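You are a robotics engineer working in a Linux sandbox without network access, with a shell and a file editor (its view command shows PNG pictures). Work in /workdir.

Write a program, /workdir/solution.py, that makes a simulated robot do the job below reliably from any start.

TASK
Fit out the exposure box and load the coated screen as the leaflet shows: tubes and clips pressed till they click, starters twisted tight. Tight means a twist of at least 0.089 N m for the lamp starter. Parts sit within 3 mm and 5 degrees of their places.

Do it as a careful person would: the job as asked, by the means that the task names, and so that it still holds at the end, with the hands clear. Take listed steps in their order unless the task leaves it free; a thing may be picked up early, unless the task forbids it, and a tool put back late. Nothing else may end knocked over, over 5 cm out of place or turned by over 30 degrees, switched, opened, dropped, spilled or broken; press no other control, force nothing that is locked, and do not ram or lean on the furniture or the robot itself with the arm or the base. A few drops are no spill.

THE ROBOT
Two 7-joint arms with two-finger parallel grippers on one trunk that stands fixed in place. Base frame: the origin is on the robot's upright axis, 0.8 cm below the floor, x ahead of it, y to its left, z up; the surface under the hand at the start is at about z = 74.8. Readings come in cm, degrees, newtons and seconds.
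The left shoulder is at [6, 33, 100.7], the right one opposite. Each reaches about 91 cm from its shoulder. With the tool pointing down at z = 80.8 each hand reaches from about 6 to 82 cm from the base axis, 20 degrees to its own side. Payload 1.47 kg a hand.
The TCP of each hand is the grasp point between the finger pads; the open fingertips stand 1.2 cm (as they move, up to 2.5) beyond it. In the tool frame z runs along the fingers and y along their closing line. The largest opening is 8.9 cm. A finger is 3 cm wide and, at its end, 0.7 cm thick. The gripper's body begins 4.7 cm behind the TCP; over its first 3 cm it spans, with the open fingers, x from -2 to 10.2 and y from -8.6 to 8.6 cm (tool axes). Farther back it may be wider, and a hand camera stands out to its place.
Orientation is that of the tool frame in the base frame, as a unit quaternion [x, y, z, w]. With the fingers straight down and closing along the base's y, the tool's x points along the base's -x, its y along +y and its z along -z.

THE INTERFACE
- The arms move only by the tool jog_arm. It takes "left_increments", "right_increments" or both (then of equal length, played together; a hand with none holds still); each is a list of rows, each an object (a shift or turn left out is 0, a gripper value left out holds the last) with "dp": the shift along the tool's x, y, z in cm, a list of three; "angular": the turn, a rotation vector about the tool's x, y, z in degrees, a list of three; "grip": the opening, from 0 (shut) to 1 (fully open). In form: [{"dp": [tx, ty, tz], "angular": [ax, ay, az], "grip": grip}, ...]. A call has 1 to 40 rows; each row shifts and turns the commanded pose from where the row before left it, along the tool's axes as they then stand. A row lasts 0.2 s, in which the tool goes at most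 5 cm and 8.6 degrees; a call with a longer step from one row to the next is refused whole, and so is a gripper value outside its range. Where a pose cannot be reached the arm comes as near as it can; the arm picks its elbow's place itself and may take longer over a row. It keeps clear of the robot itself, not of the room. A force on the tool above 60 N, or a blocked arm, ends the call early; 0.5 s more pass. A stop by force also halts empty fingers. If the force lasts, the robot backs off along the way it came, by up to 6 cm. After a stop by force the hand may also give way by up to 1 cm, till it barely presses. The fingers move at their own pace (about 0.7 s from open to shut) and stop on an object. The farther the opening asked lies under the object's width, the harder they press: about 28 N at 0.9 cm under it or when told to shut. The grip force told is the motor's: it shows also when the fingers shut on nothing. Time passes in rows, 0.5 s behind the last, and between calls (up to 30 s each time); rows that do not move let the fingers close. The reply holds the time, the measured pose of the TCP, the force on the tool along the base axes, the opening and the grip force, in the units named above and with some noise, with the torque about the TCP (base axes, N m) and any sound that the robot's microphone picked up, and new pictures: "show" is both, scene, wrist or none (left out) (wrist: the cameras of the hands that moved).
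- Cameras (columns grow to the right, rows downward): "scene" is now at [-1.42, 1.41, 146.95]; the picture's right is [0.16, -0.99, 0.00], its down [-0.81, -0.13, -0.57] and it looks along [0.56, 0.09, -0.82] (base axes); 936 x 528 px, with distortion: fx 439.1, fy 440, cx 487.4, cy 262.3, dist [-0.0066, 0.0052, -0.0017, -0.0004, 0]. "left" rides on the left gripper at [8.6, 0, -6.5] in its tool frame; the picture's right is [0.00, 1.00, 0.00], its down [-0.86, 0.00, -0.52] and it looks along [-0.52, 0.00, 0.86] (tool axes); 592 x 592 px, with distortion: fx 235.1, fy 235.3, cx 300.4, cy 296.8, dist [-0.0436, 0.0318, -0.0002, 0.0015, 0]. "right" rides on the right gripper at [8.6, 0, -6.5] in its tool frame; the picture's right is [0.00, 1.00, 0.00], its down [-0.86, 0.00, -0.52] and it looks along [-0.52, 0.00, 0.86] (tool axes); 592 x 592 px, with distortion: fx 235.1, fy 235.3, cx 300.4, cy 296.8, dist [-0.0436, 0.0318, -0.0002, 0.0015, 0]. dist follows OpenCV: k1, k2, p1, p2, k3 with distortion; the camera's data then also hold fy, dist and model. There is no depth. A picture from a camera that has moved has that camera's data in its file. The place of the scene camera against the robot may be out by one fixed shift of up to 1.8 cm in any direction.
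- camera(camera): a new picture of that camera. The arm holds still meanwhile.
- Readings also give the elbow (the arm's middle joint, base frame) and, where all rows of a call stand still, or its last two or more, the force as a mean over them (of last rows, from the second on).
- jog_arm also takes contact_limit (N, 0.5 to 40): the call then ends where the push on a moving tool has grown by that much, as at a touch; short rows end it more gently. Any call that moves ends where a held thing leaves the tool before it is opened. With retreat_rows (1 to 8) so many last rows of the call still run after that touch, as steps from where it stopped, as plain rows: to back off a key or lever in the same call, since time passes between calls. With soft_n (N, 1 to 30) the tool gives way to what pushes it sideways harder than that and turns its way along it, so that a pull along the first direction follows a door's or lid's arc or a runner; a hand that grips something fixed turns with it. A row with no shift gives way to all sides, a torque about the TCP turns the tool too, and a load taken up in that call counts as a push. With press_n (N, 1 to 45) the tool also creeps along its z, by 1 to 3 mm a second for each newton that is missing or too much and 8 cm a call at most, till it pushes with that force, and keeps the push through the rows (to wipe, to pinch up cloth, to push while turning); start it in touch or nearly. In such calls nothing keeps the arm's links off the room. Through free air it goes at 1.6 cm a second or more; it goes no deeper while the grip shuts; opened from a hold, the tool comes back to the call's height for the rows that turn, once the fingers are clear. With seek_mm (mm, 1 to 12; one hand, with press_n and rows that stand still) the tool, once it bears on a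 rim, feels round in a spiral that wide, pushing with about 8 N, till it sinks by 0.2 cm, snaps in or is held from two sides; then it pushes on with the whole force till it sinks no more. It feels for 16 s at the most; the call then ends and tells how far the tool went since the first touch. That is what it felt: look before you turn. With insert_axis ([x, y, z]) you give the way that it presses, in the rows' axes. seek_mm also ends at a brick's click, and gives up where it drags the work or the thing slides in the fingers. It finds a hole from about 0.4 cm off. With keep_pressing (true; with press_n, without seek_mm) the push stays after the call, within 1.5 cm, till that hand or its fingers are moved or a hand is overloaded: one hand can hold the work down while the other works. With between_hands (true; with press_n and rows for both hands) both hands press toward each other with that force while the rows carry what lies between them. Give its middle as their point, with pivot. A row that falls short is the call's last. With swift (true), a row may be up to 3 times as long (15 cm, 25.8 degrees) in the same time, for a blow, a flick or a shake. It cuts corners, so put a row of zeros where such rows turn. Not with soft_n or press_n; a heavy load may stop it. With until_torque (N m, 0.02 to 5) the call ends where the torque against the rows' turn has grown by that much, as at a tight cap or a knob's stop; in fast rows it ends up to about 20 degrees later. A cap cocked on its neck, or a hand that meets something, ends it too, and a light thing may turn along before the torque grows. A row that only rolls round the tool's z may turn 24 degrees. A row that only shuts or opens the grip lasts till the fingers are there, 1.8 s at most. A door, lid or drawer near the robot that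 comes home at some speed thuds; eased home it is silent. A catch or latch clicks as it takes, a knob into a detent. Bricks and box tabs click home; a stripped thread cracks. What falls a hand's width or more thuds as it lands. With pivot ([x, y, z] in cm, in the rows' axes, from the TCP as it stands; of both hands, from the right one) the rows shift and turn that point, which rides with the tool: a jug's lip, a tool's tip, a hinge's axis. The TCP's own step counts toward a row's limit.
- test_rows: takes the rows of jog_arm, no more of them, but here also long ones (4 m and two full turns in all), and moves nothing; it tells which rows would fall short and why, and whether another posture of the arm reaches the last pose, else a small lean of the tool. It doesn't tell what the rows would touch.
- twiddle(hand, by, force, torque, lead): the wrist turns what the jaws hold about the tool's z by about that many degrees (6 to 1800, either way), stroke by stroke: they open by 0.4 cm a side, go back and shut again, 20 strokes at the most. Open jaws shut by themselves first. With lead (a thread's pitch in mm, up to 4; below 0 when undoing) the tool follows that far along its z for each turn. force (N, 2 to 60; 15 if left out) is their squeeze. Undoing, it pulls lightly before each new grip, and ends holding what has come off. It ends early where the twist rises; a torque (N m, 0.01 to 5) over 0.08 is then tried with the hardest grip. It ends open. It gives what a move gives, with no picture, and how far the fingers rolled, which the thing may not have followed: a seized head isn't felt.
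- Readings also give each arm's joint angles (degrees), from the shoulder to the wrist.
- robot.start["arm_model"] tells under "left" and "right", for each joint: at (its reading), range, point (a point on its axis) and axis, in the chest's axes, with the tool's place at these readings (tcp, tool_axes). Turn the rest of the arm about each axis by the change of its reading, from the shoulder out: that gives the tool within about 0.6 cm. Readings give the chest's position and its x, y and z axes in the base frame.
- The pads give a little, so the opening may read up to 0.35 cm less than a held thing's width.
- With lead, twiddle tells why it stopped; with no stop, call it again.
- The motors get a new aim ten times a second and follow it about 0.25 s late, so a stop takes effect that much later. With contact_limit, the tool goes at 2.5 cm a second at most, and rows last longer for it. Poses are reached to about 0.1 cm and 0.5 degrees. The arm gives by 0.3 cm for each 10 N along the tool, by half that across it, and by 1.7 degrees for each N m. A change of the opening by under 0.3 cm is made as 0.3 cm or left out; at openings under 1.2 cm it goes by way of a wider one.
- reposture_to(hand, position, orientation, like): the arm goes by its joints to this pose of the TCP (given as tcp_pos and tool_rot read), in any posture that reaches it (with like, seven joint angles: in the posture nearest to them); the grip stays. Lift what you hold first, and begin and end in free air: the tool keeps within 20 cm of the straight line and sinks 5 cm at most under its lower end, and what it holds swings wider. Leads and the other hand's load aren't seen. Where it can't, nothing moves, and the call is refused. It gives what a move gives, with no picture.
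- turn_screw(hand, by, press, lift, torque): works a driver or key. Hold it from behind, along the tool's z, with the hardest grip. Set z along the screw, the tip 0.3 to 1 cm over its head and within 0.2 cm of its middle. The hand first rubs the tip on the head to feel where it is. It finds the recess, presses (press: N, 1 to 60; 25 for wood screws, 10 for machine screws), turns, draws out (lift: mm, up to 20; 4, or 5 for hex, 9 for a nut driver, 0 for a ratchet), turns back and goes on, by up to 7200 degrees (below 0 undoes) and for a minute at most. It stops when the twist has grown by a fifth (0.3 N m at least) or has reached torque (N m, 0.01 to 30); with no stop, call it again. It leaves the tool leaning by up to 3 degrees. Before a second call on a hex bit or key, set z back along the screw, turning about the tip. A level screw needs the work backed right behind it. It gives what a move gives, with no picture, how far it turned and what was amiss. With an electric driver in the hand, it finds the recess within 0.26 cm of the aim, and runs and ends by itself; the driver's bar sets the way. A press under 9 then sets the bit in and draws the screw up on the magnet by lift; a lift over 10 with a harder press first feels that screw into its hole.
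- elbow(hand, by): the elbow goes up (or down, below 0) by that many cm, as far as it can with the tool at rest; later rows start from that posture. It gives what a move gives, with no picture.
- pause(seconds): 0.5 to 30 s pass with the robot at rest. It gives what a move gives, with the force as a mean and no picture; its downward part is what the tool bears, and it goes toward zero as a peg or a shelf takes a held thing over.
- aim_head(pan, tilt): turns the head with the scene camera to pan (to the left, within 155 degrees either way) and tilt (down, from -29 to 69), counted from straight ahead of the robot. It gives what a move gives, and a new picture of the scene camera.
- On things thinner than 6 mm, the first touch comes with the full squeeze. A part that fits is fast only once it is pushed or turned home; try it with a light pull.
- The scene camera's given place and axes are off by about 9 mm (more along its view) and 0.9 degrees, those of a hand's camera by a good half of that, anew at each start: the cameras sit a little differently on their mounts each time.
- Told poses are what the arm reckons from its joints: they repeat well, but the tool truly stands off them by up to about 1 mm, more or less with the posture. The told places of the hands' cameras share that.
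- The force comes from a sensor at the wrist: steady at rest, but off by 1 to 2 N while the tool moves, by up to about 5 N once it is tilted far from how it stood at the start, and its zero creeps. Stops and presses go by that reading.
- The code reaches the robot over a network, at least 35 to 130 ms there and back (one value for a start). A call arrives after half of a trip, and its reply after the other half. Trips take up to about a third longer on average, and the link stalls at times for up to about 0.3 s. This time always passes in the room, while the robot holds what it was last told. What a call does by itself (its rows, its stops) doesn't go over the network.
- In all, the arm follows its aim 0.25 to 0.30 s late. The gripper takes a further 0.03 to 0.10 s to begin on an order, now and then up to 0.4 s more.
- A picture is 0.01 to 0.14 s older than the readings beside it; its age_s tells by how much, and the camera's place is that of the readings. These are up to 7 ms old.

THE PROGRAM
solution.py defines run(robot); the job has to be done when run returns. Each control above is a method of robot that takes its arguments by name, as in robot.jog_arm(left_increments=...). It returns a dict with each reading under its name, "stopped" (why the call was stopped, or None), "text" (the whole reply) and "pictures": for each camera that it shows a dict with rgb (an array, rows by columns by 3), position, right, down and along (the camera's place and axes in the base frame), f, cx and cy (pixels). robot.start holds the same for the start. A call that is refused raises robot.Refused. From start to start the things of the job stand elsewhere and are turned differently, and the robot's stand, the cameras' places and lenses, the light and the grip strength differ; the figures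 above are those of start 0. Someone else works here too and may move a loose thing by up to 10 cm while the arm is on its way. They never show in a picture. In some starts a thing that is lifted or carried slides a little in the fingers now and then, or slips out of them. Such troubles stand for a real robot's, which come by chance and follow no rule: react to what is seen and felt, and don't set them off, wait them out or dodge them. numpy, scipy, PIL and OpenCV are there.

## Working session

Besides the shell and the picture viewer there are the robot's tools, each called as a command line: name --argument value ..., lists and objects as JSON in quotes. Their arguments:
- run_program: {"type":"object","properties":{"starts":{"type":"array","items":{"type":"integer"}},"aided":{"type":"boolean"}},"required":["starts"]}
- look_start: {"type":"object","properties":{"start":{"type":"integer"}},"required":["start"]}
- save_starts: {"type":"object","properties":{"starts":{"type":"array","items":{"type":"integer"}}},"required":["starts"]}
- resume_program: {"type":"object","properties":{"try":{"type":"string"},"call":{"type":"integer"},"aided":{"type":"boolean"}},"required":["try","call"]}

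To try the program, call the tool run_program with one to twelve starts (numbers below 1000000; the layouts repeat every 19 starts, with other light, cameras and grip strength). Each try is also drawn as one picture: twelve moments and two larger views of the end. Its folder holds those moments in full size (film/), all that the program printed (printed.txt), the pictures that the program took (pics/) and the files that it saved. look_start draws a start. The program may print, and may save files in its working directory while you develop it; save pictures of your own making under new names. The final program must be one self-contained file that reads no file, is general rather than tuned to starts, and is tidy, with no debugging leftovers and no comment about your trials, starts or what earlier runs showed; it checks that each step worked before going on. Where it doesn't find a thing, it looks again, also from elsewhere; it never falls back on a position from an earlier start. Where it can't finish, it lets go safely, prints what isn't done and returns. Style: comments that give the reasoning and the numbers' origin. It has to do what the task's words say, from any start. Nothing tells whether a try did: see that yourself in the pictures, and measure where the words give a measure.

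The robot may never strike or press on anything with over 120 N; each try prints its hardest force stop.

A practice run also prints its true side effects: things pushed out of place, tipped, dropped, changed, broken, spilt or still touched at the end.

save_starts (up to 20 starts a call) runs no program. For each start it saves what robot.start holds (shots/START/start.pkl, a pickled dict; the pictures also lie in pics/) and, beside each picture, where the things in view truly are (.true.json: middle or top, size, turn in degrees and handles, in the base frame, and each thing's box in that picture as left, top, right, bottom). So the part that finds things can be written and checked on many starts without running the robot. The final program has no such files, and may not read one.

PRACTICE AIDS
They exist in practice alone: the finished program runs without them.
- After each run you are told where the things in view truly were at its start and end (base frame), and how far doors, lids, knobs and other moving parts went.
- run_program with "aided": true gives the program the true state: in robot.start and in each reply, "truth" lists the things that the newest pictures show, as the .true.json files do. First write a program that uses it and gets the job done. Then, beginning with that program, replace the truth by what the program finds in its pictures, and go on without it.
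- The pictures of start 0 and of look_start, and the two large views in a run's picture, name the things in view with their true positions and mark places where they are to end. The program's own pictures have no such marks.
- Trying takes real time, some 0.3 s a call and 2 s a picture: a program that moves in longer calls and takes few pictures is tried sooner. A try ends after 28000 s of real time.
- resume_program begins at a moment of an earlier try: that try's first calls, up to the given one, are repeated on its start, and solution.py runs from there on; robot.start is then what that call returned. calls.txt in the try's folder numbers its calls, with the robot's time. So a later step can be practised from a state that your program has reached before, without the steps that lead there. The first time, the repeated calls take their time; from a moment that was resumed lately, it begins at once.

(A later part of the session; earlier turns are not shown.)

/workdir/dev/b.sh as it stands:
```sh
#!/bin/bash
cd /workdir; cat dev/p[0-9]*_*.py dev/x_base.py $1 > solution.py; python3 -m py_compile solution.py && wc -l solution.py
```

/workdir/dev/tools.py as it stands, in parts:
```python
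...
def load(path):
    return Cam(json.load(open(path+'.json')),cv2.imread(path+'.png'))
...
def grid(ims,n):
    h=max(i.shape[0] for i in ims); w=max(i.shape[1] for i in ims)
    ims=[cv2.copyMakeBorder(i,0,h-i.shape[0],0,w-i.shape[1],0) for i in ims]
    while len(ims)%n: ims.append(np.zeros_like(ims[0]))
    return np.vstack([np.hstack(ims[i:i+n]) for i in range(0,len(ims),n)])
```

```bash
cd /workdir/dev; cat /tmp/sf.py /tmp/sf2.py | head -150; cat x3.py | head -80
```

```text
import sys; sys.path.insert(0,'dev')
from lib import *
D='runs/004_start0/pics/'
m=cal0('left'); r=cal0('right')
ims=[]
VL=[loadview(D+f'{i:03d}_left',m) for i in (33,36,38,41,44,46,49,51)]
def pane(q):
    s=[Block(CLEAR,both(16.8),both(12),(0,q['t'])),Block(BLACK,both(q['sl']),both(q['sw']),(q['sz']-0.01,q['sz']))]
    for k in (-1,1):
        s.append(Block(BLACK,both(q['tl']),k*vec(q['ty']-q['tw'],q['ty']+q['tw']),(q['t'],q['th'])))
        for j in (-1,1):
            s.append(Block(BLACK,j*vec(q['xi'],q['xo']),k*vec(q['ye'],q['yo']),(q['t'],q['mh'])))
            s.append(Block(BLACK,j*vec(q['xe'],q['xi']),k*vec(q['yi'],q['yo']),(q['t'],q['mh'])))
    return s
Q=dict(t=0.4,sl=9.8,sw=1.9,sz=0.42,tl=2.5,ty=10.8,tw=0.6,th=3.1,xi=15.2,xo=15.7,ye=6.2,yo=8.2,xe=13.7,yi=7.7,mh=0.9)
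q,p=shapefit(pane,Q,list(Q),flat([35.3,63,75.45],-90),VL,None,psig=(1,1,1e-3,1e-3,1e-3,3),reaches=(8,6,4,3,2,2))
ims+=[draw(VL[i],[Thing('p',pane(q),p)],k=2,crop=700) for i in (3,6)]
VS=[loadview(D+f'{i:03d}_left',m) for i in (54,56,59,61,64,66,69,71)]
def screen(q):
    s=[Block(GREEN,both(q['il']),both(q['iw']),(0,q['mz']))]
    for k in (-1,1): s+=[Block(WOOD,both(q['L']),k*vec(q['iw'],q['W']),(0,q['H'])),Block(WOOD,k*vec(q['il'],q['L']),both(q['iw']),(0,q['H']))]
    return s
Q=dict(L=15,W=7.5,H=2.2,il=12.5,iw=5,mz=0.1)
q,p=shapefit(screen,Q,['L','W','il','iw','mz'],flat([67.6,64.8,75.4],40),VS,None,psig=(1,1,1,3,3,3),reaches=(8,6,4,3,2,2))
ims+=[draw(VS[i],[Thing('p',screen(q),p)],k=2,crop=700) for i in (1,)]
VP=[loadview(D+f'{i:03d}_right',r) for i in (118,120,122,125,99,101,103,106)]
def pad(q):
    s=[Block(BLACK,both(q['L']),both(q['W']),(0,q['f'])),Block(WOOD,both(q['L2']),both(q['W2']),(q['f'],q['H'])),Block(WOOD,both(q['hl']),both(q['hw']),(q['H'],5.6))]
    for k in (-1,1): s.append(Drum(BLACK,q['ro'],(q['H'],q['rh']),(k*q['rx'],0),q['ri']))
    return s
Q=dict(L=12.25,W=4.75,L2=12.25,W2=4.75,f=2.5,H=3.0,hl=2.5,hw=0.8,ro=2.7,ri=2.35,rh=3.4,rx=8)
q,p=shapefit(pad,Q,[k for k in Q if k[0]!='h'],flat([65.3,-19.4,75.4],102),VP,None,psig=(1,1,1e-3,1e-3,1e-3,3),reaches=(8,6,4,3,2,2))
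ims+=[draw(VP[i],[Thing('p',pad(q),p)],k=2,crop=700) for i in (0,2,3)]
cv2.imwrite('tmp/a.png',grid(ims,3))
import sys; sys.path.insert(0,'dev')
from lib import *
D='runs/004_start0/pics/'
r=cal0('right')
ims=[]
V=[loadview(D+f'{i:03d}_right',r) for i in (99,101,103,106,108,111,113,115,118,120,122,125)]
def near(p,n=8):
    ok=[v for v in V if v.shows(v.project(vec(*p)),30) and cast(v.hand,v.pose.p,unit(vec(*p)-v.pose.p)[None])[0][0]>50]
    return sorted(ok,key=lambda v:norm(v.pose.p-p))[:n]
def weight(q): return [Drum(STEEL,q['r'],(0,q['h'])),Drum(STEEL,q['r2'],(q['h'],q['H']))]
def clip(q): return [Drum(YELLOW,q['r'],(0,q['h'])),Drum(YELLOW,q['r2'],(q['h'],q['H']))]
def starter(q): return [Drum(WHITE,q['r'],both(q['h']))]
def tube(q): return [Drum(LILAC,q['r'],both(q['h']))]+[Drum(WHITE,q['r2'],k*vec(q['h'],q['H'])) for k in (-1,1)]
def lying(p,yaw): return Pose(p,turn([0,0,yaw])@turn([0,90,0]))
for mk,Q,pose,ps,cr in ((weight,dict(r=2.2,h=4.5,r2=0.9,H=6.3),flat([50.3,-8.8,75.4]),(1,1,1e-3,1e-3,1e-3,1e-3),4),(clip,dict(r=1.6,h=0.3,r2=0.9,H=1.9),flat([42.7,-15.6,75.4]),(1,1,1e-3,1e-3,1e-3,1e-3),6),
    (starter,dict(r=1.05,h=1.8),lying([55.2,-17.5,76.5],155),(1,1,1,1e-3,1e-3,3),6),(tube,dict(r=0.8,h=9.6,r2=0.8,H=10.6),lying([38.1,-11.2,76.7],-90),(1,1,1,1e-3,1e-3,3),2)):
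    W=near(pose.p)
    q,p=shapefit(mk,Q,list(Q),pose,W,None,psig=ps,reaches=(6,4,3,2,2))
    ims+=[draw(W[i],[Thing('p',mk(q),p)],k=cr,crop=400) for i in (0,1,2,4)]
cv2.imwrite('tmp/a.png',grid(ims,4))
def run(robot):
    L,R=Arm(robot,'left'),Arm(robot,'right')
    z0=74.8; B=flat([46.5,22,z0],-6); H=z0+18
    L.reposture(aimed([30,35,105],180)); R.reposture(aimed([40,-25,105],heading(vec(40,-25,0)-R.shoulder)+180))
    for (c,ax,y,flip) in ((vec(55.28,-17.48,76.45),157.9,0,0),(vec(45.2,-9.05,76.45),-77,6.2,1)):
        a=R; yaw=pick_yaw(a,c,ax)
        if flip: yaw+=0
        g=aimed(c+[0,0,1.65]-turn([0,0,yaw])@[1.4,0,0],yaw)
        travel(a,down(g,-4),H,opening=3.2); a.look(); a.go(g,shift=1); r=a.grip(0); say('grip',a,r)
        a.go(down(g,-15)); a.look()
        M=vec(42,0,100)
        A=aimed(M,90,(0,-45)); s=A([-1.4,0,1.65])
        a.go(*a.route(a.pose,A)); say('A',a); print(a.joints,a.solve([A]),A.step_to(a.pose)); s=a.pose([-1.4,0,1.65])
        Bp=aimed(s,-90+90,(-45,0)) if 0 else aimed(s,90,(0,45))
        Bp=Bp@Pose([0,0,-2.8])
        pre=Bp@Pose([0,0,-5])
        L.go(*L.route(L.pose,pre),opening=3.4); say('pre',L); print(L.joints,L.solve([pre]),pre.step_to(L.pose),Bp.axis,A.R[:,0]); L.look(); robot.camera(camera='scene')
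        r=L.go(Bp,shift=0.5,contact_limit=4); say('at',L,r); L.look()
        r=L.grip(0); say('grip',L,r); R.jog(STILL); say('  R',R)
        R.grip(3.2); R.go(R.pose@Pose([0,0,-6])); L.look()
        R.go(*R.route(R.pose,aimed([35,-35,103],180)))
        a=L; c=B([12.2,y,3.9]); g=aimed(c+[0,0,2.8],B.yaw+180+(25 if y==0 else 20))
        a.go(*a.route(a.pose,down(g,-18))); a.go(down(g,-3)); a.look(); zero=a.force; print(truth(a,'starter'))
        r=a.go(down(g,0.3),shift=0.2,contact_limit=3); say('touch',a,r); print(g.p)
        press(a,zero,4,False)
        y0=yaw_and_lean(a.pose)[0]; out=[]
        for k in range(22):
            r=a.jog([{'angular':[0,0,7.5 if k<10 else 3]}]+STILL); out.append('%.0f:%.2f,%.2f%s'%(wrap(y0-yaw_and_lean(a.pose)[0]),a.moment[2],a.pose.p[2],extra(r)))
            if a.moment[2]>0.16: break
        print(' '.join(out)); a.grip(3.0); a.go(down(a.pose,-15)); print(truth(a,'starter'))
        a.go(*a.route(a.pose,aimed([30,35,105],180)))
```

View /workdir/start0/pics/000_scene.png

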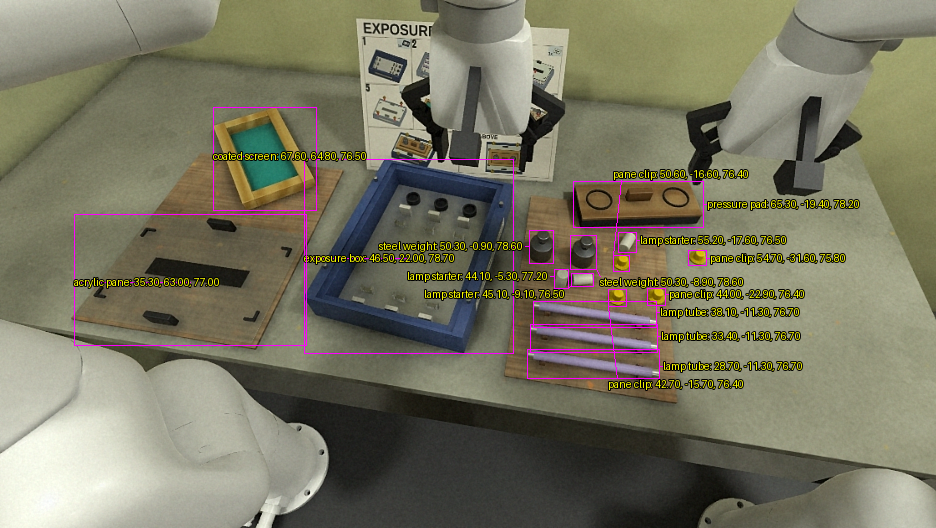

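```bash
cd /workdir; ls pics tmp | head -40; cat shots/4/pics/000_scene.true.json | head -c 1500; echo; python3 - <<'E'
import json,glob
for s in range(19):
    T={}
    for c in ('scene','left','right'):
        d=json.load(open(f'shots/{s}/pics/000_{c}.true.json'))
        d=d['things'] if isinstance(d,dict) and 'things' in d else d
        for t in d: T[(t['name'],tuple(t['centre']))]=t
    out=[]
    for nm in ('exposure box','acrylic pane','coated screen','pressure pad'):
        for (n,c),t in T.items():
            if n==nm: out.append('%s %.0f,%.0f/%.0f'%(n.split()[1],c[0],c[1],t['yaw']))
    tb=[(c,t['yaw']) for (n,c),t in T.items() if n=='lamp tube']
    print(s,' '.join(out),'tubes',' '.join('%.0f,%.0f/%.0f'%(c[0],c[1],y) for c,y in tb))
E
```

```text
pics:

tmp:
a.png
b.png
cal3.pkl
cal4.pkl
cal6.pkl
m0.png
m12.png
m16.png
m4.png
m8.png
{"time_s": 0.0, "things": [{"name": "exposure box", "centre": [62.3, -2.3, 78.7], "size": [35.0, 28.0, 7.8], "yaw": -12.0, "tilt": 0, "foot_top_z": [74.8, 82.6], "box": [403, 198, 532, 317]}, {"name": "acrylic pane", "centre": [62.4, 35.8, 76.9], "size": [33.6, 24.0, 3.1], "yaw": -99.0, "tilt": 0, "foot_top_z": [75.4, 78.5], "box": [249, 225, 406, 304]}, {"name": "coated screen", "centre": [85.1, 32.1, 76.5], "size": [30.0, 15.0, 2.2], "yaw": -99.0, "tilt": 0, "foot_top_z": [75.4, 77.6], "box": [301, 183, 414, 226]}, {"name": "pressure pad", "centre": [71.5, -41.7, 78.2], "size": [24.5, 9.5, 5.6], "yaw": -130.0, "tilt": 0, "foot_top_z": [75.4, 81.0], "box": [563, 193, 657, 252]}, {"name": "steel weight", "centre": [61.3, -27.5, 78.5], "size": [4.4, 4.4, 6.3], "yaw": 76.0, "tilt": 0, "foot_top_z": [75.4, 81.7], "box": [559, 234, 578, 259]}, {"name": "steel weight", "centre": [59.3, -35.3, 78.5], "size": [4.4, 4.4, 6.3], "yaw":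 76.0, "tilt": 0, "foot_top_z": [75.4, 81.7], "box": [589, 238, 610, 262]}, {"name": "lamp tube", "centre": [37.7, -32.5, 76.7], "size": [21.2, 1.6, 1.6], "yaw": -104.0, "tilt": 10, "foot_top_z": [75.7, 77.6], "box": [565, 315, 662, 336]}, {"name": "lamp tube", "centre": [42.3, -33.6, 76.7], "size": [21.2, 1.6, 1.6], "yaw": -104.0, "tilt": 10, "foot_top_z": [75.7, 77.6], "box": [566, 299, 660, 318]}, {"name": "lamp tube", "centre": [46.9, -34.7, 76.7], "size": [21.2, 1.6, 1.6], "yaw": -104.0, "tilt": 10, "foot_top_z": [75.7, 77.6], "box": [567, 283, 657, 
0 box 46,22/-6 pane 35,63/-90 screen 68,65/40 pad 65,-19/102 tubes 29,-11/-90 33,-11/-90 38,-11/-90
1 box 49,21/-91 pane 44,61/-91 screen 76,64/64 pad 71,-19/77 tubes 33,-14/-91 38,-14/-91 43,-14/-91
2 box 63,26/170 pane 65,70/-104 screen 87,64/-104 pad 73,-10/-101 tubes 42,-3/-101 47,-4/-101 52,-5/-101
3 box 62,15/156 pane 66,56/-105 screen 89,53/80 pad 72,-24/-104 tubes 42,-16/-104 46,-18/-104 51,-19/-104
4 box 62,-2/-12 pane 62,36/-99 screen 85,32/-99 pad 72,-42/-130 tubes 38,-32/-104 42,-34/-104 47,-35/-104
5 box 60,11/167 pane 65,56/-103 screen 92,50/-110 pad 71,-34/-45 tubes 35,-17/-105 40,-18/-105 44,-20/-105
6 box 55,22/-93 pane 52,62/85 screen 83,67/57 pad 78,-21/-50 tubes 40,-12/-96 44,-13/-96 49,-13/-96
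7 box 56,11/-90 pane 47,51/-87 screen 70,52/-87 pad 72,-22/-90 tubes 40,-22/-90 45,-22/-90 50,-22/-90
8 box 51,18/-92 pane 46,55/-93 screen 74,56/-62 pad 77,-22/-109 tubes 37,-17/-94 41,-18/-94 46,-18/-94
9 box 50,25/-75 pane 34,64/-76 screen 61,76/-40 pad 82,-3/-23 tubes 41,-12/-79 46,-11/-79 51,-10/-79
10 box 52,26/-83 pane 40,66/-87 screen 72,69/-169 pad 73,-9/-87 tubes 41,-10/-87 46,-10/-87 50,-10/-87
11 box 47,27/-76 pane 31,62/-75 screen 53,68/-75 pad 79,-3/-111 tubes 42,-11/-76 46,-10/-76 51,-8/-76
12 box 55,1/171 pane 51,47/-98 screen 82,39/165 pad 67,-39/65 tubes 30,-26/-100 35,-27/-100 39,-28/-100
13 box 62,9/-99 pane 56,50/-98 screen 81,49/91 pad 78,-34/51 tubes 39,-24/-97 44,-24/-97 48,-25/-97
14 box 58,33/-84 pane 45,72/-87 screen 75,78/-13 pad 84,0/180 tubes 44,-3/-86 49,-3/-86 54,-2/-86
15 box 59,12/-3 pane 51,54/93 screen 74,46/-91 pad 77,-30/-94 tubes 40,-24/-92 44,-24/-92 49,-24/-92
16 box 46,29/-3 pane 37,66/-86 screen 60,68/-86 pad 75,-5/55 tubes 36,-8/-84 40,-8/-84 45,-7/-84
17 box 53,25/17 pane 38,60/-71 screen 62,71/90 pad 81,-4/23 tubes 44,-15/-76 49,-14/-76 53,-13/-76
18 box 51,24/-87 pane 42,64/-86 screen 72,70/108 pad 70,-19/101 tubes 35,-14/-86 40,-14/-86 45,-13/-86
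```

```bash
cd /workdir; python3 - <<'E'
import cv2,sys
sys.path.insert(0,'dev')
from tools import grid
ims=[cv2.resize(cv2.imread(f'shots/{s}/pics/000_scene.png')[:460],None,fx=0.7,fy=0.7,interpolation=cv2.INTER_AREA) for s in (1,3,4,6,9,11,13,17)]
cv2.imwrite('tmp/a.png',grid(ims,2))
E
```

```text
(no output)
```

View /workdir/tmp/a.png

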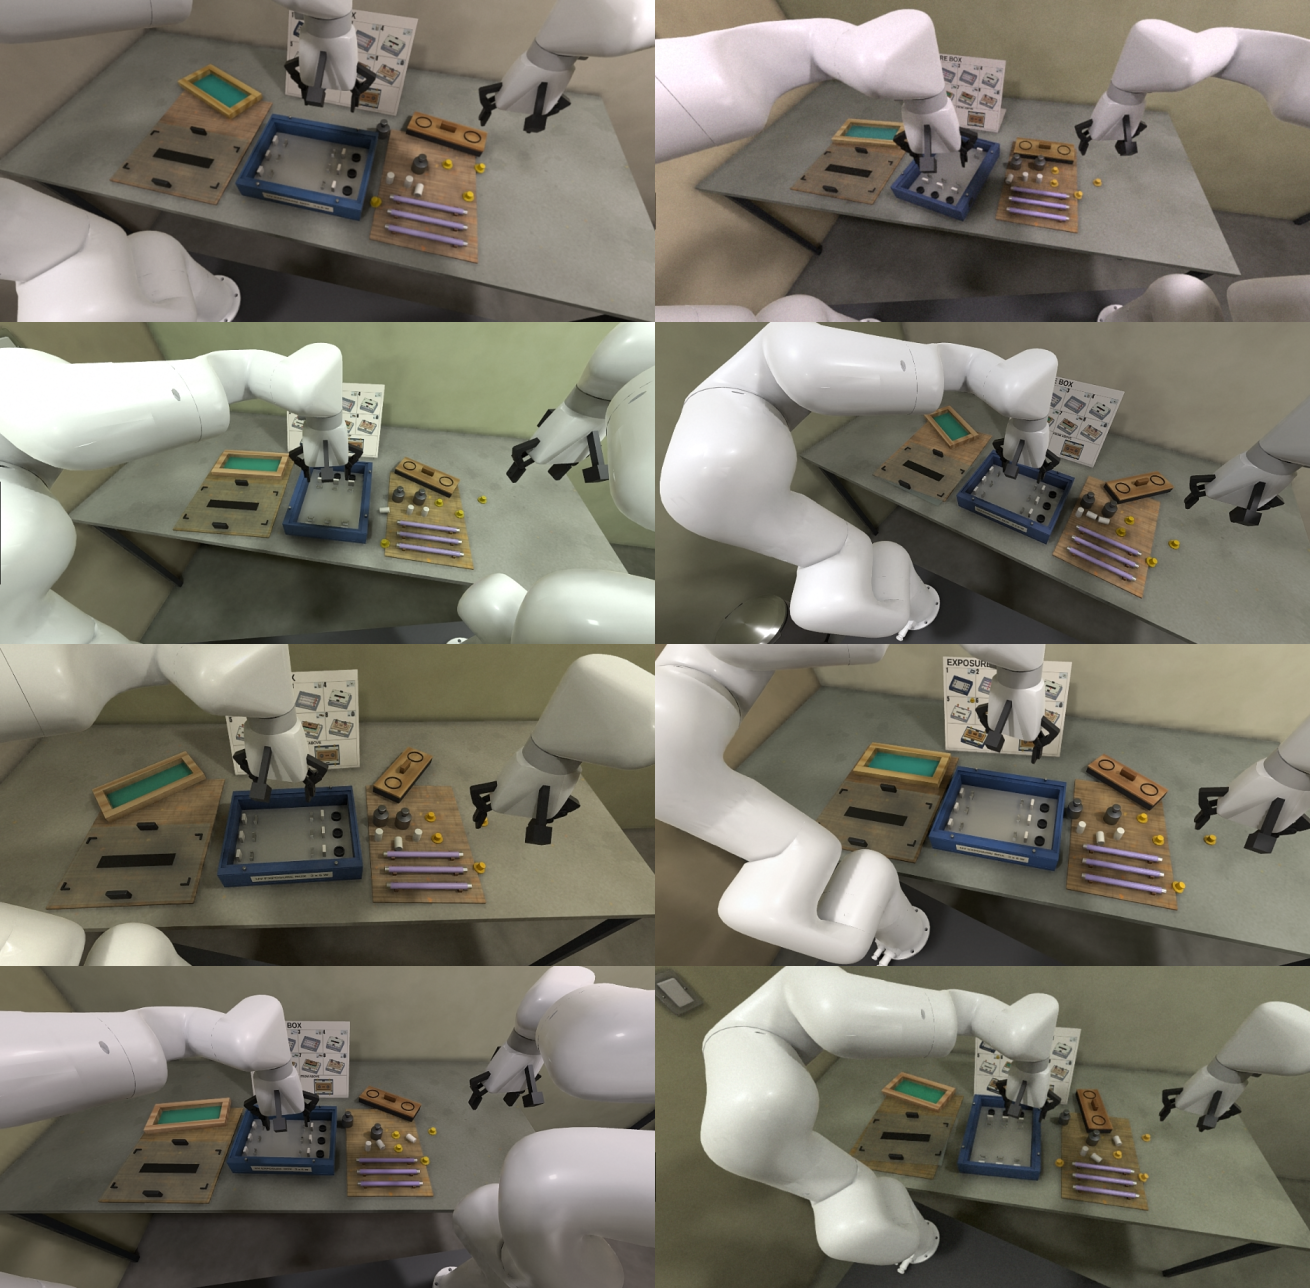

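```bash
cd /workdir; dev/b.sh dev/x8.py; df -h . | tail -1
```

```text
618 solution.py
/dev/vda        252G  1.6G   80G   2% /
```

run_program --starts '[20,23,29,30,31,32,33,34,35,36]' --aided true

```text
start 20: the program ran to its end; ended at 61 s after 27 calls; force stops 0; side effects: none; picture: runs/019_start20/film.png
truly, at the start (base frame, cm): exposure box middle [48.7, 20.7, 77.2], turned -91.0 degrees; acrylic pane middle [43.5, 61.4, 75.4], turned -91.0 degrees; coated screen middle [75.7, 64.3, 74.9], turned 64.0 degrees; pressure pad middle [71.3, -18.8, 76.6], turned 77.0 degrees; steel weight middle [67.8, 1.5, 76.7], turned 98.0 degrees; steel weight middle [55.5, -10.9, 77.0], turned 155.0 degrees; lamp tube middle [33.3, -13.9, 75.1], turned -91.0 degrees; lamp tube middle [38.0, -14.0, 75.1], turned -91.0 degrees; lamp tube middle [42.7, -14.1, 75.1], turned -91.0 degrees; lamp starter middle [49.0, -2.8, 75.7], turned 89.0 degrees; lamp starter middle [48.8, -8.2, 75.7], turned 89.0 degrees; lamp starter middle [47.1, -11.5, 74.9], turned 80.0 degrees; pane clip middle [41.0, 0.3, 74.7], turned 119.0 degrees; pane clip middle [48.4, -25.8, 74.8], turned 89.0 degrees; pane clip middle [59.0, -19.7, 74.8], turned -143.0 degrees; pane clip middle [59.9, -29.7, 74.5], turned 162.0 degrees
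truly, at the end (base frame, cm): exposure box middle [48.7, 20.7, 77.2], turned -91.0 degrees; acrylic pane middle [43.5, 61.4, 75.4], turned -91.0 degrees; coated screen middle [75.7, 64.3, 74.9], turned 64.0 degrees; pressure pad middle [71.3, -18.8, 76.6], turned 77.0 degrees; steel weight middle [67.8, 1.5, 76.7], turned 98.0 degrees; steel weight middle [55.5, -10.9, 77.0], turned 155.0 degrees; lamp tube middle [33.3, -13.9, 75.1], turned -91.0 degrees; lamp tube middle [38.0, -14.0, 75.1], turned -91.0 degrees; lamp tube middle [42.7, -14.1, 75.1], turned -91.0 degrees; lamp starter middle [49.0, -2.8, 75.7], turned 89.0 degrees; lamp starter middle [48.8, -8.2, 75.7], turned 89.0 degrees; lamp starter middle [47.1, -11.5, 74.9], turned 80.0 degrees; pane clip middle [41.0, 0.3, 74.7], turned 119.0 degrees; pane clip middle [48.4, -25.8, 74.8], turned 89.0 degrees; pane clip middle [59.0, -19.7, 74.8], turned -143.0 degrees; pane clip middle [59.9, -29.7, 74.5], turned 162.0 degrees

start 23: the program ran to its end; ended at 62 s after 27 calls; force stops 0; side effects: none; picture: runs/019_start23/film.png
truly, at the start (base frame, cm): exposure box middle [62.3, -2.3, 78.7], turned -12.0 degrees; acrylic pane middle [62.4, 35.8, 76.9], turned -99.0 degrees; coated screen middle [85.1, 32.1, 76.5], turned -99.0 degrees; pressure pad middle [71.5, -41.7, 78.2], turned -130.0 degrees; steel weight middle [61.3, -27.5, 78.5], turned 76.0 degrees; steel weight middle [59.3, -35.3, 78.5], turned 76.0 degrees; lamp tube middle [37.7, -32.5, 76.7], turned -104.0 degrees; lamp tube middle [42.3, -33.6, 76.7], turned -104.0 degrees; lamp tube middle [46.9, -34.7, 76.7], turned -104.0 degrees; lamp starter middle [55.5, -21.1, 76.2], turned 80.0 degrees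; lamp starter middle [54.2, -30.3, 77.2], turned 76.0 degrees; lamp starter middle [52.9, -35.5, 77.2], turned 76.0 degrees; pane clip middle [41.7, -18.6, 76.2], turned -63.0 degrees; pane clip middle [51.9, -48.7, 76.3], turned -94.0 degrees; pane clip middle [57.8, -42.8, 76.3], turned 76.0 degrees; pane clip middle [58.5, -60.7, 75.7], turned 40.0 degrees
truly, at the end (base frame, cm): exposure box middle [62.3, -2.3, 78.7], turned -12.0 degrees; acrylic pane middle [62.4, 35.8, 76.9], turned -99.0 degrees; coated screen middle [85.1, 32.1, 76.5], turned -99.0 degrees; pressure pad middle [71.5, -41.7, 78.2], turned -130.0 degrees; steel weight middle [61.3, -27.5, 78.5], turned 76.0 degrees; steel weight middle [59.3, -35.3, 78.5], turned 76.0 degrees; lamp tube middle [37.7, -32.5, 76.7], turned -104.0 degrees; lamp tube middle [42.3, -33.6, 76.7], turned -104.0 degrees; lamp tube middle [46.9, -34.7, 76.7], turned -104.0 degrees; lamp starter middle [55.5, -21.1, 76.2], turned 80.0 degrees; lamp starter middle [54.2, -30.3, 77.2], turned 76.0 degrees; lamp starter middle [52.9, -35.5, 77.2], turned 76.0 degrees; pane clip middle [41.7, -18.6, 76.2], turned -63.0 degrees; pane clip middle [51.9, -48.7, 76.3], turned -94.0 degrees; pane clip middle [57.8, -42.8, 76.3], turned 76.0 degrees; pane clip middle [58.5, -60.7, 75.7], turned 40.0 degrees

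start 29: the program ran to its end; ended at 61 s after 27 calls; force stops 0; side effects: none; picture: runs/019_start29/film.png
truly, at the start (base frame, cm): exposure box middle [51.5, 25.8, 78.7], turned -83.0 degrees; acrylic pane middle [40.5, 65.8, 76.9], turned -87.0 degrees; coated screen middle [71.7, 68.6, 76.5], turned -169.0 degrees; pressure pad middle [72.7, -8.7, 78.2], turned -87.0 degrees; steel weight middle [62.2, 1.3, 78.5], turned 93.0 degrees; steel weight middle [62.6, -6.7, 78.5], turned 93.0 degrees; lamp tube middle [41.1, -10.3, 76.7], turned -87.0 degrees; lamp tube middle [45.8, -10.1, 76.7], turned -87.0 degrees; lamp tube middle [50.5, -9.8, 76.7], turned -87.0 degrees; lamp starter middle [58.0, 6.3, 76.1], turned -156.0 degrees; lamp starter middle [56.9, -3.7, 76.4], turned 101.0 degrees; lamp starter middle [56.5, -8.8, 77.2], turned 93.0 degrees; pane clip middle [57.3, -15.7, 76.3], turned -50.0 degrees; pane clip middle [60.3, -23.3, 76.3], turned 171.0 degrees; pane clip middle [63.3, -14.4, 76.3], turned 93.0 degrees; pane clip middle [71.4, -31.8, 75.7], turned 154.0 degrees
truly, at the end (base frame, cm): exposure box middle [51.5, 25.8, 78.7], turned -83.0 degrees; acrylic pane middle [40.5, 65.8, 76.9], turned -87.0 degrees; coated screen middle [71.7, 68.6, 76.5], turned -169.0 degrees; pressure pad middle [72.7, -8.7, 78.2], turned -87.0 degrees; steel weight middle [62.2, 1.3, 78.5], turned 93.0 degrees; steel weight middle [62.6, -6.7, 78.5], turned 93.0 degrees; lamp tube middle [41.1, -10.3, 76.7], turned -87.0 degrees; lamp tube middle [45.8, -10.1, 76.7], turned -87.0 degrees; lamp tube middle [50.5, -9.8, 76.7], turned -87.0 degrees; lamp starter middle [58.0, 6.3, 76.1], turned -156.0 degrees; lamp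 starter middle [56.9, -3.7, 76.4], turned 101.0 degrees; lamp starter middle [56.5, -8.8, 77.2], turned 93.0 degrees; pane clip middle [57.3, -15.7, 76.3], turned -50.0 degrees; pane clip middle [60.3, -23.3, 76.3], turned 171.0 degrees; pane clip middle [63.3, -14.4, 76.3], turned 93.0 degrees; pane clip middle [71.4, -31.8, 75.7], turned 154.0 degrees

start 30: the program ran to its end; ended at 66 s after 27 calls; force stops 0; side effects: none; picture: runs/019_start30/film.png
truly, at the start (base frame, cm): exposure box middle [46.9, 26.7, 77.0], turned -76.0 degrees; acrylic pane middle [30.6, 61.9, 75.2], turned -75.0 degrees; coated screen middle [52.8, 67.8, 74.8], turned -75.0 degrees; pressure pad middle [79.0, -3.4, 76.4], turned -111.0 degrees; steel weight middle [58.9, 7.9, 76.8], turned -173.0 degrees; steel weight middle [61.8, -3.0, 76.8], turned 104.0 degrees; lamp tube middle [41.5, -10.9, 75.0], turned -76.0 degrees; lamp tube middle [46.0, -9.7, 75.0], turned -76.0 degrees; lamp tube middle [50.6, -8.5, 75.0], turned -76.0 degrees; lamp starter middle [53.5, 4.1, 75.5], turned 104.0 degrees; lamp starter middle [53.0, -2.0, 74.8], turned 31.0 degrees; lamp starter middle [56.2, -6.3, 75.5], turned 104.0 degrees; pane clip middle [66.3, -11.7, 74.6], turned -157.0 degrees; pane clip middle [47.6, -24.6, 74.4], turned 69.0 degrees; pane clip middle [60.2, -17.4, 74.6], turned 69.0 degrees; pane clip middle [67.7, -31.2, 74.0], turned -167.0 degrees
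truly, at the end (base frame, cm): exposure box middle [46.9, 26.7, 77.0], turned -76.0 degrees; acrylic pane middle [30.6, 61.9, 75.2], turned -75.0 degrees; coated screen middle [52.8, 67.8, 74.8], turned -75.0 degrees; pressure pad middle [79.0, -3.4, 76.4], turned -111.0 degrees; steel weight middle [58.9, 7.9, 76.8], turned -173.0 degrees; steel weight middle [61.8, -3.0, 76.8], turned 104.0 degrees; lamp tube middle [41.5, -10.9, 75.0], turned -76.0 degrees; lamp tube middle [46.0, -9.7, 75.0], turned -76.0 degrees; lamp tube middle [50.6, -8.5, 75.0], turned -76.0 degrees; lamp starter middle [53.5, 4.1, 75.5], turned 104.0 degrees; lamp starter middle [53.0, -2.0, 74.8], turned 31.0 degrees; lamp starter middle [56.2, -6.3, 75.5], turned 104.0 degrees; pane clip middle [66.3, -11.7, 74.6], turned -157.0 degrees; pane clip middle [47.6, -24.6, 74.4], turned 69.0 degrees; pane clip middle [60.2, -17.4, 74.6], turned 69.0 degrees; pane clip middle [67.7, -31.2, 74.0], turned -167.0 degrees

start 31: the program ran to its end; ended at 62 s after 27 calls; force stops 0; side effects: none; picture: runs/019_start31/film.png
truly, at the start (base frame, cm): exposure box middle [55.0, 1.0, 78.5], turned 171.0 degrees; acrylic pane middle [51.3, 47.0, 76.7], turned -98.0 degrees; coated screen middle [82.5, 39.3, 76.3], turned 165.0 degrees; pressure pad middle [66.7, -39.1, 77.9], turned 65.0 degrees; steel weight middle [53.2, -19.8, 78.3], turned 80.0 degrees; steel weight middle [51.9, -27.7, 78.3], turned 80.0 degrees; lamp tube middle [30.1, -26.5, 76.5], turned -100.0 degrees; lamp tube middle [34.8, -27.3, 76.5], turned -100.0 degrees; lamp tube middle [39.4, -28.1, 76.5], turned -100.0 degrees; lamp starter middle [47.3, -17.8, 77.0], turned 80.0 degrees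; lamp starter middle [46.4, -23.1, 77.0], turned 80.0 degrees; lamp starter middle [45.5, -28.4, 77.0], turned 80.0 degrees; pane clip middle [44.5, -34.2, 76.1], turned 80.0 degrees; pane clip middle [43.4, -40.4, 76.1], turned 80.0 degrees; pane clip middle [55.1, -35.0, 76.1], turned -80.0 degrees; pane clip middle [53.3, -44.4, 76.1], turned -15.0 degrees
truly, at the end (base frame, cm): exposure box middle [55.0, 1.0, 78.5], turned 171.0 degrees; acrylic pane middle [51.3, 47.0, 76.7], turned -98.0 degrees; coated screen middle [82.5, 39.3, 76.3], turned 165.0 degrees; pressure pad middle [66.7, -39.1, 77.9], turned 65.0 degrees; steel weight middle [53.2, -19.8, 78.3], turned 80.0 degrees; steel weight middle [51.9, -27.7, 78.3], turned 80.0 degrees; lamp tube middle [30.1, -26.5, 76.5], turned -100.0 degrees; lamp tube middle [34.8, -27.3, 76.5], turned -100.0 degrees; lamp tube middle [39.4, -28.1, 76.5], turned -100.0 degrees; lamp starter middle [47.3, -17.8, 77.0], turned 80.0 degrees; lamp starter middle [46.4, -23.1, 77.0], turned 80.0 degrees; lamp starter middle [45.5, -28.4, 77.0], turned 80.0 degrees; pane clip middle [44.5, -34.2, 76.1], turned 80.0 degrees; pane clip middle [43.4, -40.4, 76.1], turned 80.0 degrees; pane clip middle [55.1, -35.0, 76.1], turned -80.0 degrees; pane clip middle [53.3, -44.4, 76.1], turned -15.0 degrees

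start 32: the program ran to its end; ended at 63 s after 27 calls; force stops 0; side effects: none; picture: runs/019_start32/film.png
truly, at the start (base frame, cm): exposure box middle [62.2, 8.9, 77.0], turned -99.0 degrees; acrylic pane middle [55.5, 50.0, 75.2], turned -98.0 degrees; coated screen middle [81.3, 48.7, 74.8], turned 91.0 degrees; pressure pad middle [77.5, -33.5, 76.4], turned 51.0 degrees; steel weight middle [68.8, -14.3, 76.8], turned -22.0 degrees; steel weight middle [60.9, -24.2, 76.8], turned 83.0 degrees; lamp tube middle [39.2, -23.8, 75.0], turned -97.0 degrees; lamp tube middle [43.8, -24.4, 75.0], turned -97.0 degrees; lamp tube middle [48.5, -25.1, 75.0], turned -97.0 degrees; lamp starter middle [57.4, -36.9, 74.7], turned 120.0 degrees; lamp starter middle [55.3, -19.8, 75.5], turned 83.0 degrees; lamp starter middle [55.9, -24.7, 74.7], turned 105.0 degrees; pane clip middle [53.8, -31.0, 74.6], turned 83.0 degrees; pane clip middle [47.0, -38.9, 74.6], turned -16.0 degrees; pane clip middle [60.2, -31.8, 74.6], turned 83.0 degrees; pane clip middle [60.7, -46.9, 74.0], turned 74.0 degrees
truly, at the end (base frame, cm): exposure box middle [62.2, 8.9, 77.0], turned -99.0 degrees; acrylic pane middle [55.5, 50.0, 75.2], turned -98.0 degrees; coated screen middle [81.3, 48.7, 74.8], turned 91.0 degrees; pressure pad middle [77.5, -33.5, 76.4], turned 51.0 degrees; steel weight middle [68.8, -14.3, 76.8], turned -22.0 degrees; steel weight middle [60.9, -24.2, 76.8], turned 83.0 degrees; lamp tube middle [39.2, -23.8, 75.0], turned -97.0 degrees; lamp tube middle [43.8, -24.4, 75.0], turned -97.0 degrees; lamp tube middle [48.5, -25.1, 75.0], turned -97.0 degrees; lamp starter middle [57.4, -36.9, 74.7], turned 120.0 degrees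; lamp starter middle [55.3, -19.8, 75.5], turned 83.0 degrees; lamp starter middle [55.9, -24.7, 74.7], turned 105.0 degrees; pane clip middle [53.8, -31.0, 74.6], turned 83.0 degrees; pane clip middle [47.0, -38.9, 74.6], turned -16.0 degrees; pane clip middle [60.2, -31.8, 74.6], turned 83.0 degrees; pane clip middle [60.7, -46.9, 74.0], turned 74.0 degrees

start 33: the program ran to its end; ended at 62 s after 27 calls; force stops 0; side effects: none; picture: runs/019_start33/film.png
truly, at the start (base frame, cm): exposure box middle [57.6, 32.6, 78.4], turned -84.0 degrees; acrylic pane middle [44.7, 72.0, 76.6], turned -87.0 degrees; coated screen middle [75.4, 78.4, 76.2], turned -13.0 degrees; pressure pad middle [83.9, 0.1, 77.8], turned 180.0 degrees; steel weight middle [65.3, 8.8, 78.2], turned 94.0 degrees; steel weight middle [65.8, 0.8, 78.2], turned 94.0 degrees; lamp tube middle [44.4, -3.1, 76.4], turned -86.0 degrees; lamp tube middle [49.1, -2.8, 76.4], turned -86.0 degrees; lamp tube middle [53.8, -2.5, 76.4], turned -86.0 degrees; lamp starter middle [59.1, 9.4, 76.9], turned 94.0 degrees; lamp starter middle [59.4, 4.0, 76.9], turned 94.0 degrees; lamp starter middle [59.7, -1.4, 76.9], turned 94.0 degrees; pane clip middle [60.1, -7.3, 76.0], turned 94.0 degrees; pane clip middle [57.6, -17.0, 75.9], turned 151.0 degrees; pane clip middle [66.6, -6.9, 76.0], turned 94.0 degrees; pane clip middle [68.2, -12.3, 76.0], turned 151.0 degrees
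truly, at the end (base frame, cm): exposure box middle [57.6, 32.6, 78.4], turned -84.0 degrees; acrylic pane middle [44.7, 72.0, 76.6], turned -87.0 degrees; coated screen middle [75.4, 78.4, 76.2], turned -13.0 degrees; pressure pad middle [83.9, 0.1, 77.8], turned 180.0 degrees; steel weight middle [65.3, 8.8, 78.2], turned 94.0 degrees; steel weight middle [65.8, 0.8, 78.2], turned 94.0 degrees; lamp tube middle [44.4, -3.1, 76.4], turned -86.0 degrees; lamp tube middle [49.1, -2.8, 76.4], turned -86.0 degrees; lamp tube middle [53.8, -2.5, 76.4], turned -86.0 degrees; lamp starter middle [59.1, 9.4, 76.9], turned 94.0 degrees; lamp starter middle [59.4, 4.0, 76.9], turned 94.0 degrees; lamp starter middle [59.7, -1.4, 76.9], turned 94.0 degrees; pane clip middle [60.1, -7.3, 76.0], turned 94.0 degrees; pane clip middle [57.6, -17.0, 75.9], turned 151.0 degrees; pane clip middle [66.6, -6.9, 76.0], turned 94.0 degrees; pane clip middle [68.2, -12.3, 76.0], turned 151.0 degrees

start 34: the program ran to its end; ended at 63 s after 27 calls; force stops 0; side effects: none; picture: runs/019_start34/film.png
truly, at the start (base frame, cm): exposure box middle [59.1, 12.1, 77.1], turned -3.0 degrees; acrylic pane middle [50.8, 54.1, 75.3], turned 93.0 degrees; coated screen middle [73.9, 45.9, 74.9], turned -91.0 degrees; pressure pad middle [77.1, -30.0, 76.5], turned -93.0 degrees; steel weight middle [66.0, -9.3, 76.7], turned -131.0 degrees; steel weight middle [61.3, -22.2, 76.9], turned 88.0 degrees; lamp tube middle [39.5, -23.9, 75.1], turned -92.0 degrees; lamp tube middle [44.2, -24.1, 75.1], turned -92.0 degrees; lamp tube middle [48.9, -24.3, 75.1], turned -92.0 degrees; lamp starter middle [59.9, -30.2, 74.8], turned 80.0 degrees; lamp starter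 middle [55.2, -18.4, 75.6], turned 88.0 degrees; lamp starter middle [55.7, -25.4, 74.8], turned 81.0 degrees; pane clip middle [54.8, -29.7, 74.7], turned 88.0 degrees; pane clip middle [54.5, -36.0, 74.7], turned 88.0 degrees; pane clip middle [65.9, -33.1, 74.7], turned 9.0 degrees; pane clip middle [67.4, -42.2, 74.1], turned 24.0 degrees
truly, at the end (base frame, cm): exposure box middle [59.1, 12.1, 77.1], turned -3.0 degrees; acrylic pane middle [50.8, 54.1, 75.3], turned 93.0 degrees; coated screen middle [73.9, 45.9, 74.9], turned -91.0 degrees; pressure pad middle [77.1, -30.0, 76.5], turned -93.0 degrees; steel weight middle [66.0, -9.3, 76.7], turned -131.0 degrees; steel weight middle [61.3, -22.2, 76.9], turned 88.0 degrees; lamp tube middle [39.5, -23.9, 75.1], turned -92.0 degrees; lamp tube middle [44.2, -24.1, 75.1], turned -92.0 degrees; lamp tube middle [48.9, -24.3, 75.1], turned -92.0 degrees; lamp starter middle [59.9, -30.2, 74.8], turned 80.0 degrees; lamp starter middle [55.2, -18.4, 75.6], turned 88.0 degrees; lamp starter middle [55.7, -25.4, 74.8], turned 81.0 degrees; pane clip middle [54.8, -29.7, 74.7], turned 88.0 degrees; pane clip middle [54.5, -36.0, 74.7], turned 88.0 degrees; pane clip middle [65.9, -33.1, 74.7], turned 9.0 degrees; pane clip middle [67.4, -42.2, 74.1], turned 24.0 degrees

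start 35: the program ran to its end; ended at 63 s after 27 calls; force stops 0; side effects: none; picture: runs/019_start35/film.png
truly, at the start (base frame, cm): exposure box middle [46.4, 29.3, 77.5], turned -3.0 degrees; acrylic pane middle [36.9, 66.5, 75.7], turned -86.0 degrees; coated screen middle [59.9, 68.3, 75.3], turned -86.0 degrees; pressure pad middle [74.7, -4.9, 76.9], turned 55.0 degrees; steel weight middle [57.2, 9.7, 77.0], turned 89.0 degrees; steel weight middle [58.2, -1.5, 77.3], turned -178.0 degrees; lamp tube middle [35.7, -8.1, 75.4], turned -84.0 degrees; lamp tube middle [40.3, -7.7, 75.4], turned -84.0 degrees; lamp tube middle [45.0, -7.2, 75.4], turned -84.0 degrees; lamp starter middle [49.9, 4.8, 76.0], turned 96.0 degrees; lamp starter middle [50.4, -0.6, 76.0], turned 96.0 degrees; lamp starter middle [51.0, -6.0, 76.0], turned 96.0 degrees; pane clip middle [51.5, -11.8, 75.1], turned 96.0 degrees; pane clip middle [56.6, -19.2, 75.1], turned -169.0 degrees; pane clip middle [58.0, -11.2, 75.1], turned 96.0 degrees; pane clip middle [62.4, -27.6, 74.5], turned -100.0 degrees
truly, at the end (base frame, cm): exposure box middle [46.4, 29.3, 77.5], turned -3.0 degrees; acrylic pane middle [36.9, 66.5, 75.7], turned -86.0 degrees; coated screen middle [59.9, 68.3, 75.3], turned -86.0 degrees; pressure pad middle [74.7, -4.9, 76.9], turned 55.0 degrees; steel weight middle [57.2, 9.7, 77.0], turned 89.0 degrees; steel weight middle [58.2, -1.5, 77.3], turned -178.0 degrees; lamp tube middle [35.7, -8.1, 75.4], turned -84.0 degrees; lamp tube middle [40.3, -7.7, 75.4], turned -84.0 degrees; lamp tube middle [45.0, -7.2, 75.4], turned -84.0 degrees; lamp starter middle [49.9, 4.8, 76.0], turned 96.0 degrees; lamp starter middle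 [50.4, -0.6, 76.0], turned 96.0 degrees; lamp starter middle [51.0, -6.0, 76.0], turned 96.0 degrees; pane clip middle [51.5, -11.8, 75.1], turned 96.0 degrees; pane clip middle [56.6, -19.2, 75.1], turned -169.0 degrees; pane clip middle [58.0, -11.2, 75.1], turned 96.0 degrees; pane clip middle [62.4, -27.6, 74.5], turned -100.0 degrees

start 36: the program ran to its end; ended at 63 s after 27 calls; force stops 0; side effects: none; picture: runs/019_start36/film.png
truly, at the start (base frame, cm): exposure box middle [52.6, 25.0, 77.1], turned 17.0 degrees; acrylic pane middle [37.6, 60.4, 75.4], turned -71.0 degrees; coated screen middle [61.9, 70.7, 74.9], turned 90.0 degrees; pressure pad middle [81.1, -4.5, 76.6], turned 23.0 degrees; steel weight middle [70.6, 5.3, 77.0], turned 158.0 degrees; steel weight middle [64.5, -7.5, 77.0], turned 104.0 degrees; lamp tube middle [44.1, -15.2, 75.1], turned -76.0 degrees; lamp tube middle [48.7, -14.1, 75.1], turned -76.0 degrees; lamp tube middle [53.2, -12.9, 75.1], turned -76.0 degrees; lamp starter middle [68.2, -16.4, 74.9], turned 41.0 degrees; lamp starter middle [57.6, -5.5, 75.6], turned 104.0 degrees; lamp starter middle [56.8, -10.4, 74.9], turned -116.0 degrees; pane clip middle [62.0, -17.5, 74.8], turned -34.0 degrees; pane clip middle [55.6, -27.1, 74.7], turned -157.0 degrees; pane clip middle [50.0, 1.5, 74.6], turned -53.0 degrees; pane clip middle [75.5, -27.1, 74.2], turned -157.0 degrees
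truly, at the end (base frame, cm): exposure box middle [52.6, 25.0, 77.1], turned 17.0 degrees; acrylic pane middle [37.6, 60.4, 75.4], turned -71.0 degrees; coated screen middle [61.9, 70.7, 74.9], turned 90.0 degrees; pressure pad middle [81.1, -4.5, 76.6], turned 23.0 degrees; steel weight middle [70.6, 5.3, 77.0], turned 158.0 degrees; steel weight middle [64.5, -7.5, 77.0], turned 104.0 degrees; lamp tube middle [44.1, -15.2, 75.1], turned -76.0 degrees; lamp tube middle [48.7, -14.1, 75.1], turned -76.0 degrees; lamp tube middle [53.2, -12.9, 75.1], turned -76.0 degrees; lamp starter middle [68.2, -16.4, 74.9], turned 41.0 degrees; lamp starter middle [57.6, -5.5, 75.6], turned 104.0 degrees; lamp starter middle [56.8, -10.4, 74.9], turned -116.0 degrees; pane clip middle [62.0, -17.5, 74.8], turned -34.0 degrees; pane clip middle [55.6, -27.1, 74.7], turned -157.0 degrees; pane clip middle [50.0, 1.5, 74.6], turned -53.0 degrees; pane clip middle [75.5, -27.1, 74.2], turned -157.0 degrees
```

```bash
cd /workdir; mkdir -p data; for s in 20 23 29 30 31 32 33 34 35 36; do mkdir -p data/$s; cp runs/019_start$s/pics/* runs/019_start$s/log.pkl data/$s/; done; ls data/20 | tr '\n' ' '
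python3 - <<'E'
import cv2,sys,glob
sys.path.insert(0,'dev')
from tools import grid
fs=[f for f in sorted(glob.glob('data/32/*.png')) if '000_' not in f and 'scene' not in f]
ims=[cv2.resize(cv2.imread(f)[::-1,::-1],None,fx=0.7,fy=0.7,interpolation=cv2.INTER_AREA) for f in fs]
sc=[f for f in sorted(glob.glob('data/32/*scene.png'))][-1]
ims.append(cv2.resize(cv2.imread(sc),(414,234),interpolation=cv2.INTER_AREA))
ims[-1]=cv2.copyMakeBorder(ims[-1],0,180,0,0,0)
cv2.imwrite('tmp/a.png',grid(ims,4))
E
```

```text
000_left.json 000_left.png 000_right.json 000_right.png 000_scene.json 000_scene.png 004_scene.json 004_scene.png 007_left.json 007_left.png 009_left.json 009_left.png 012_left.json 012_left.png 015_left.json 015_left.png 018_left.json 018_left.png 020_left.json 020_left.png 024_right.json 024_right.png 027_right.json 027_right.png 029_right.json 029_right.png 032_right.json 032_right.png 034_right.json 034_right.png log.pkl 
```

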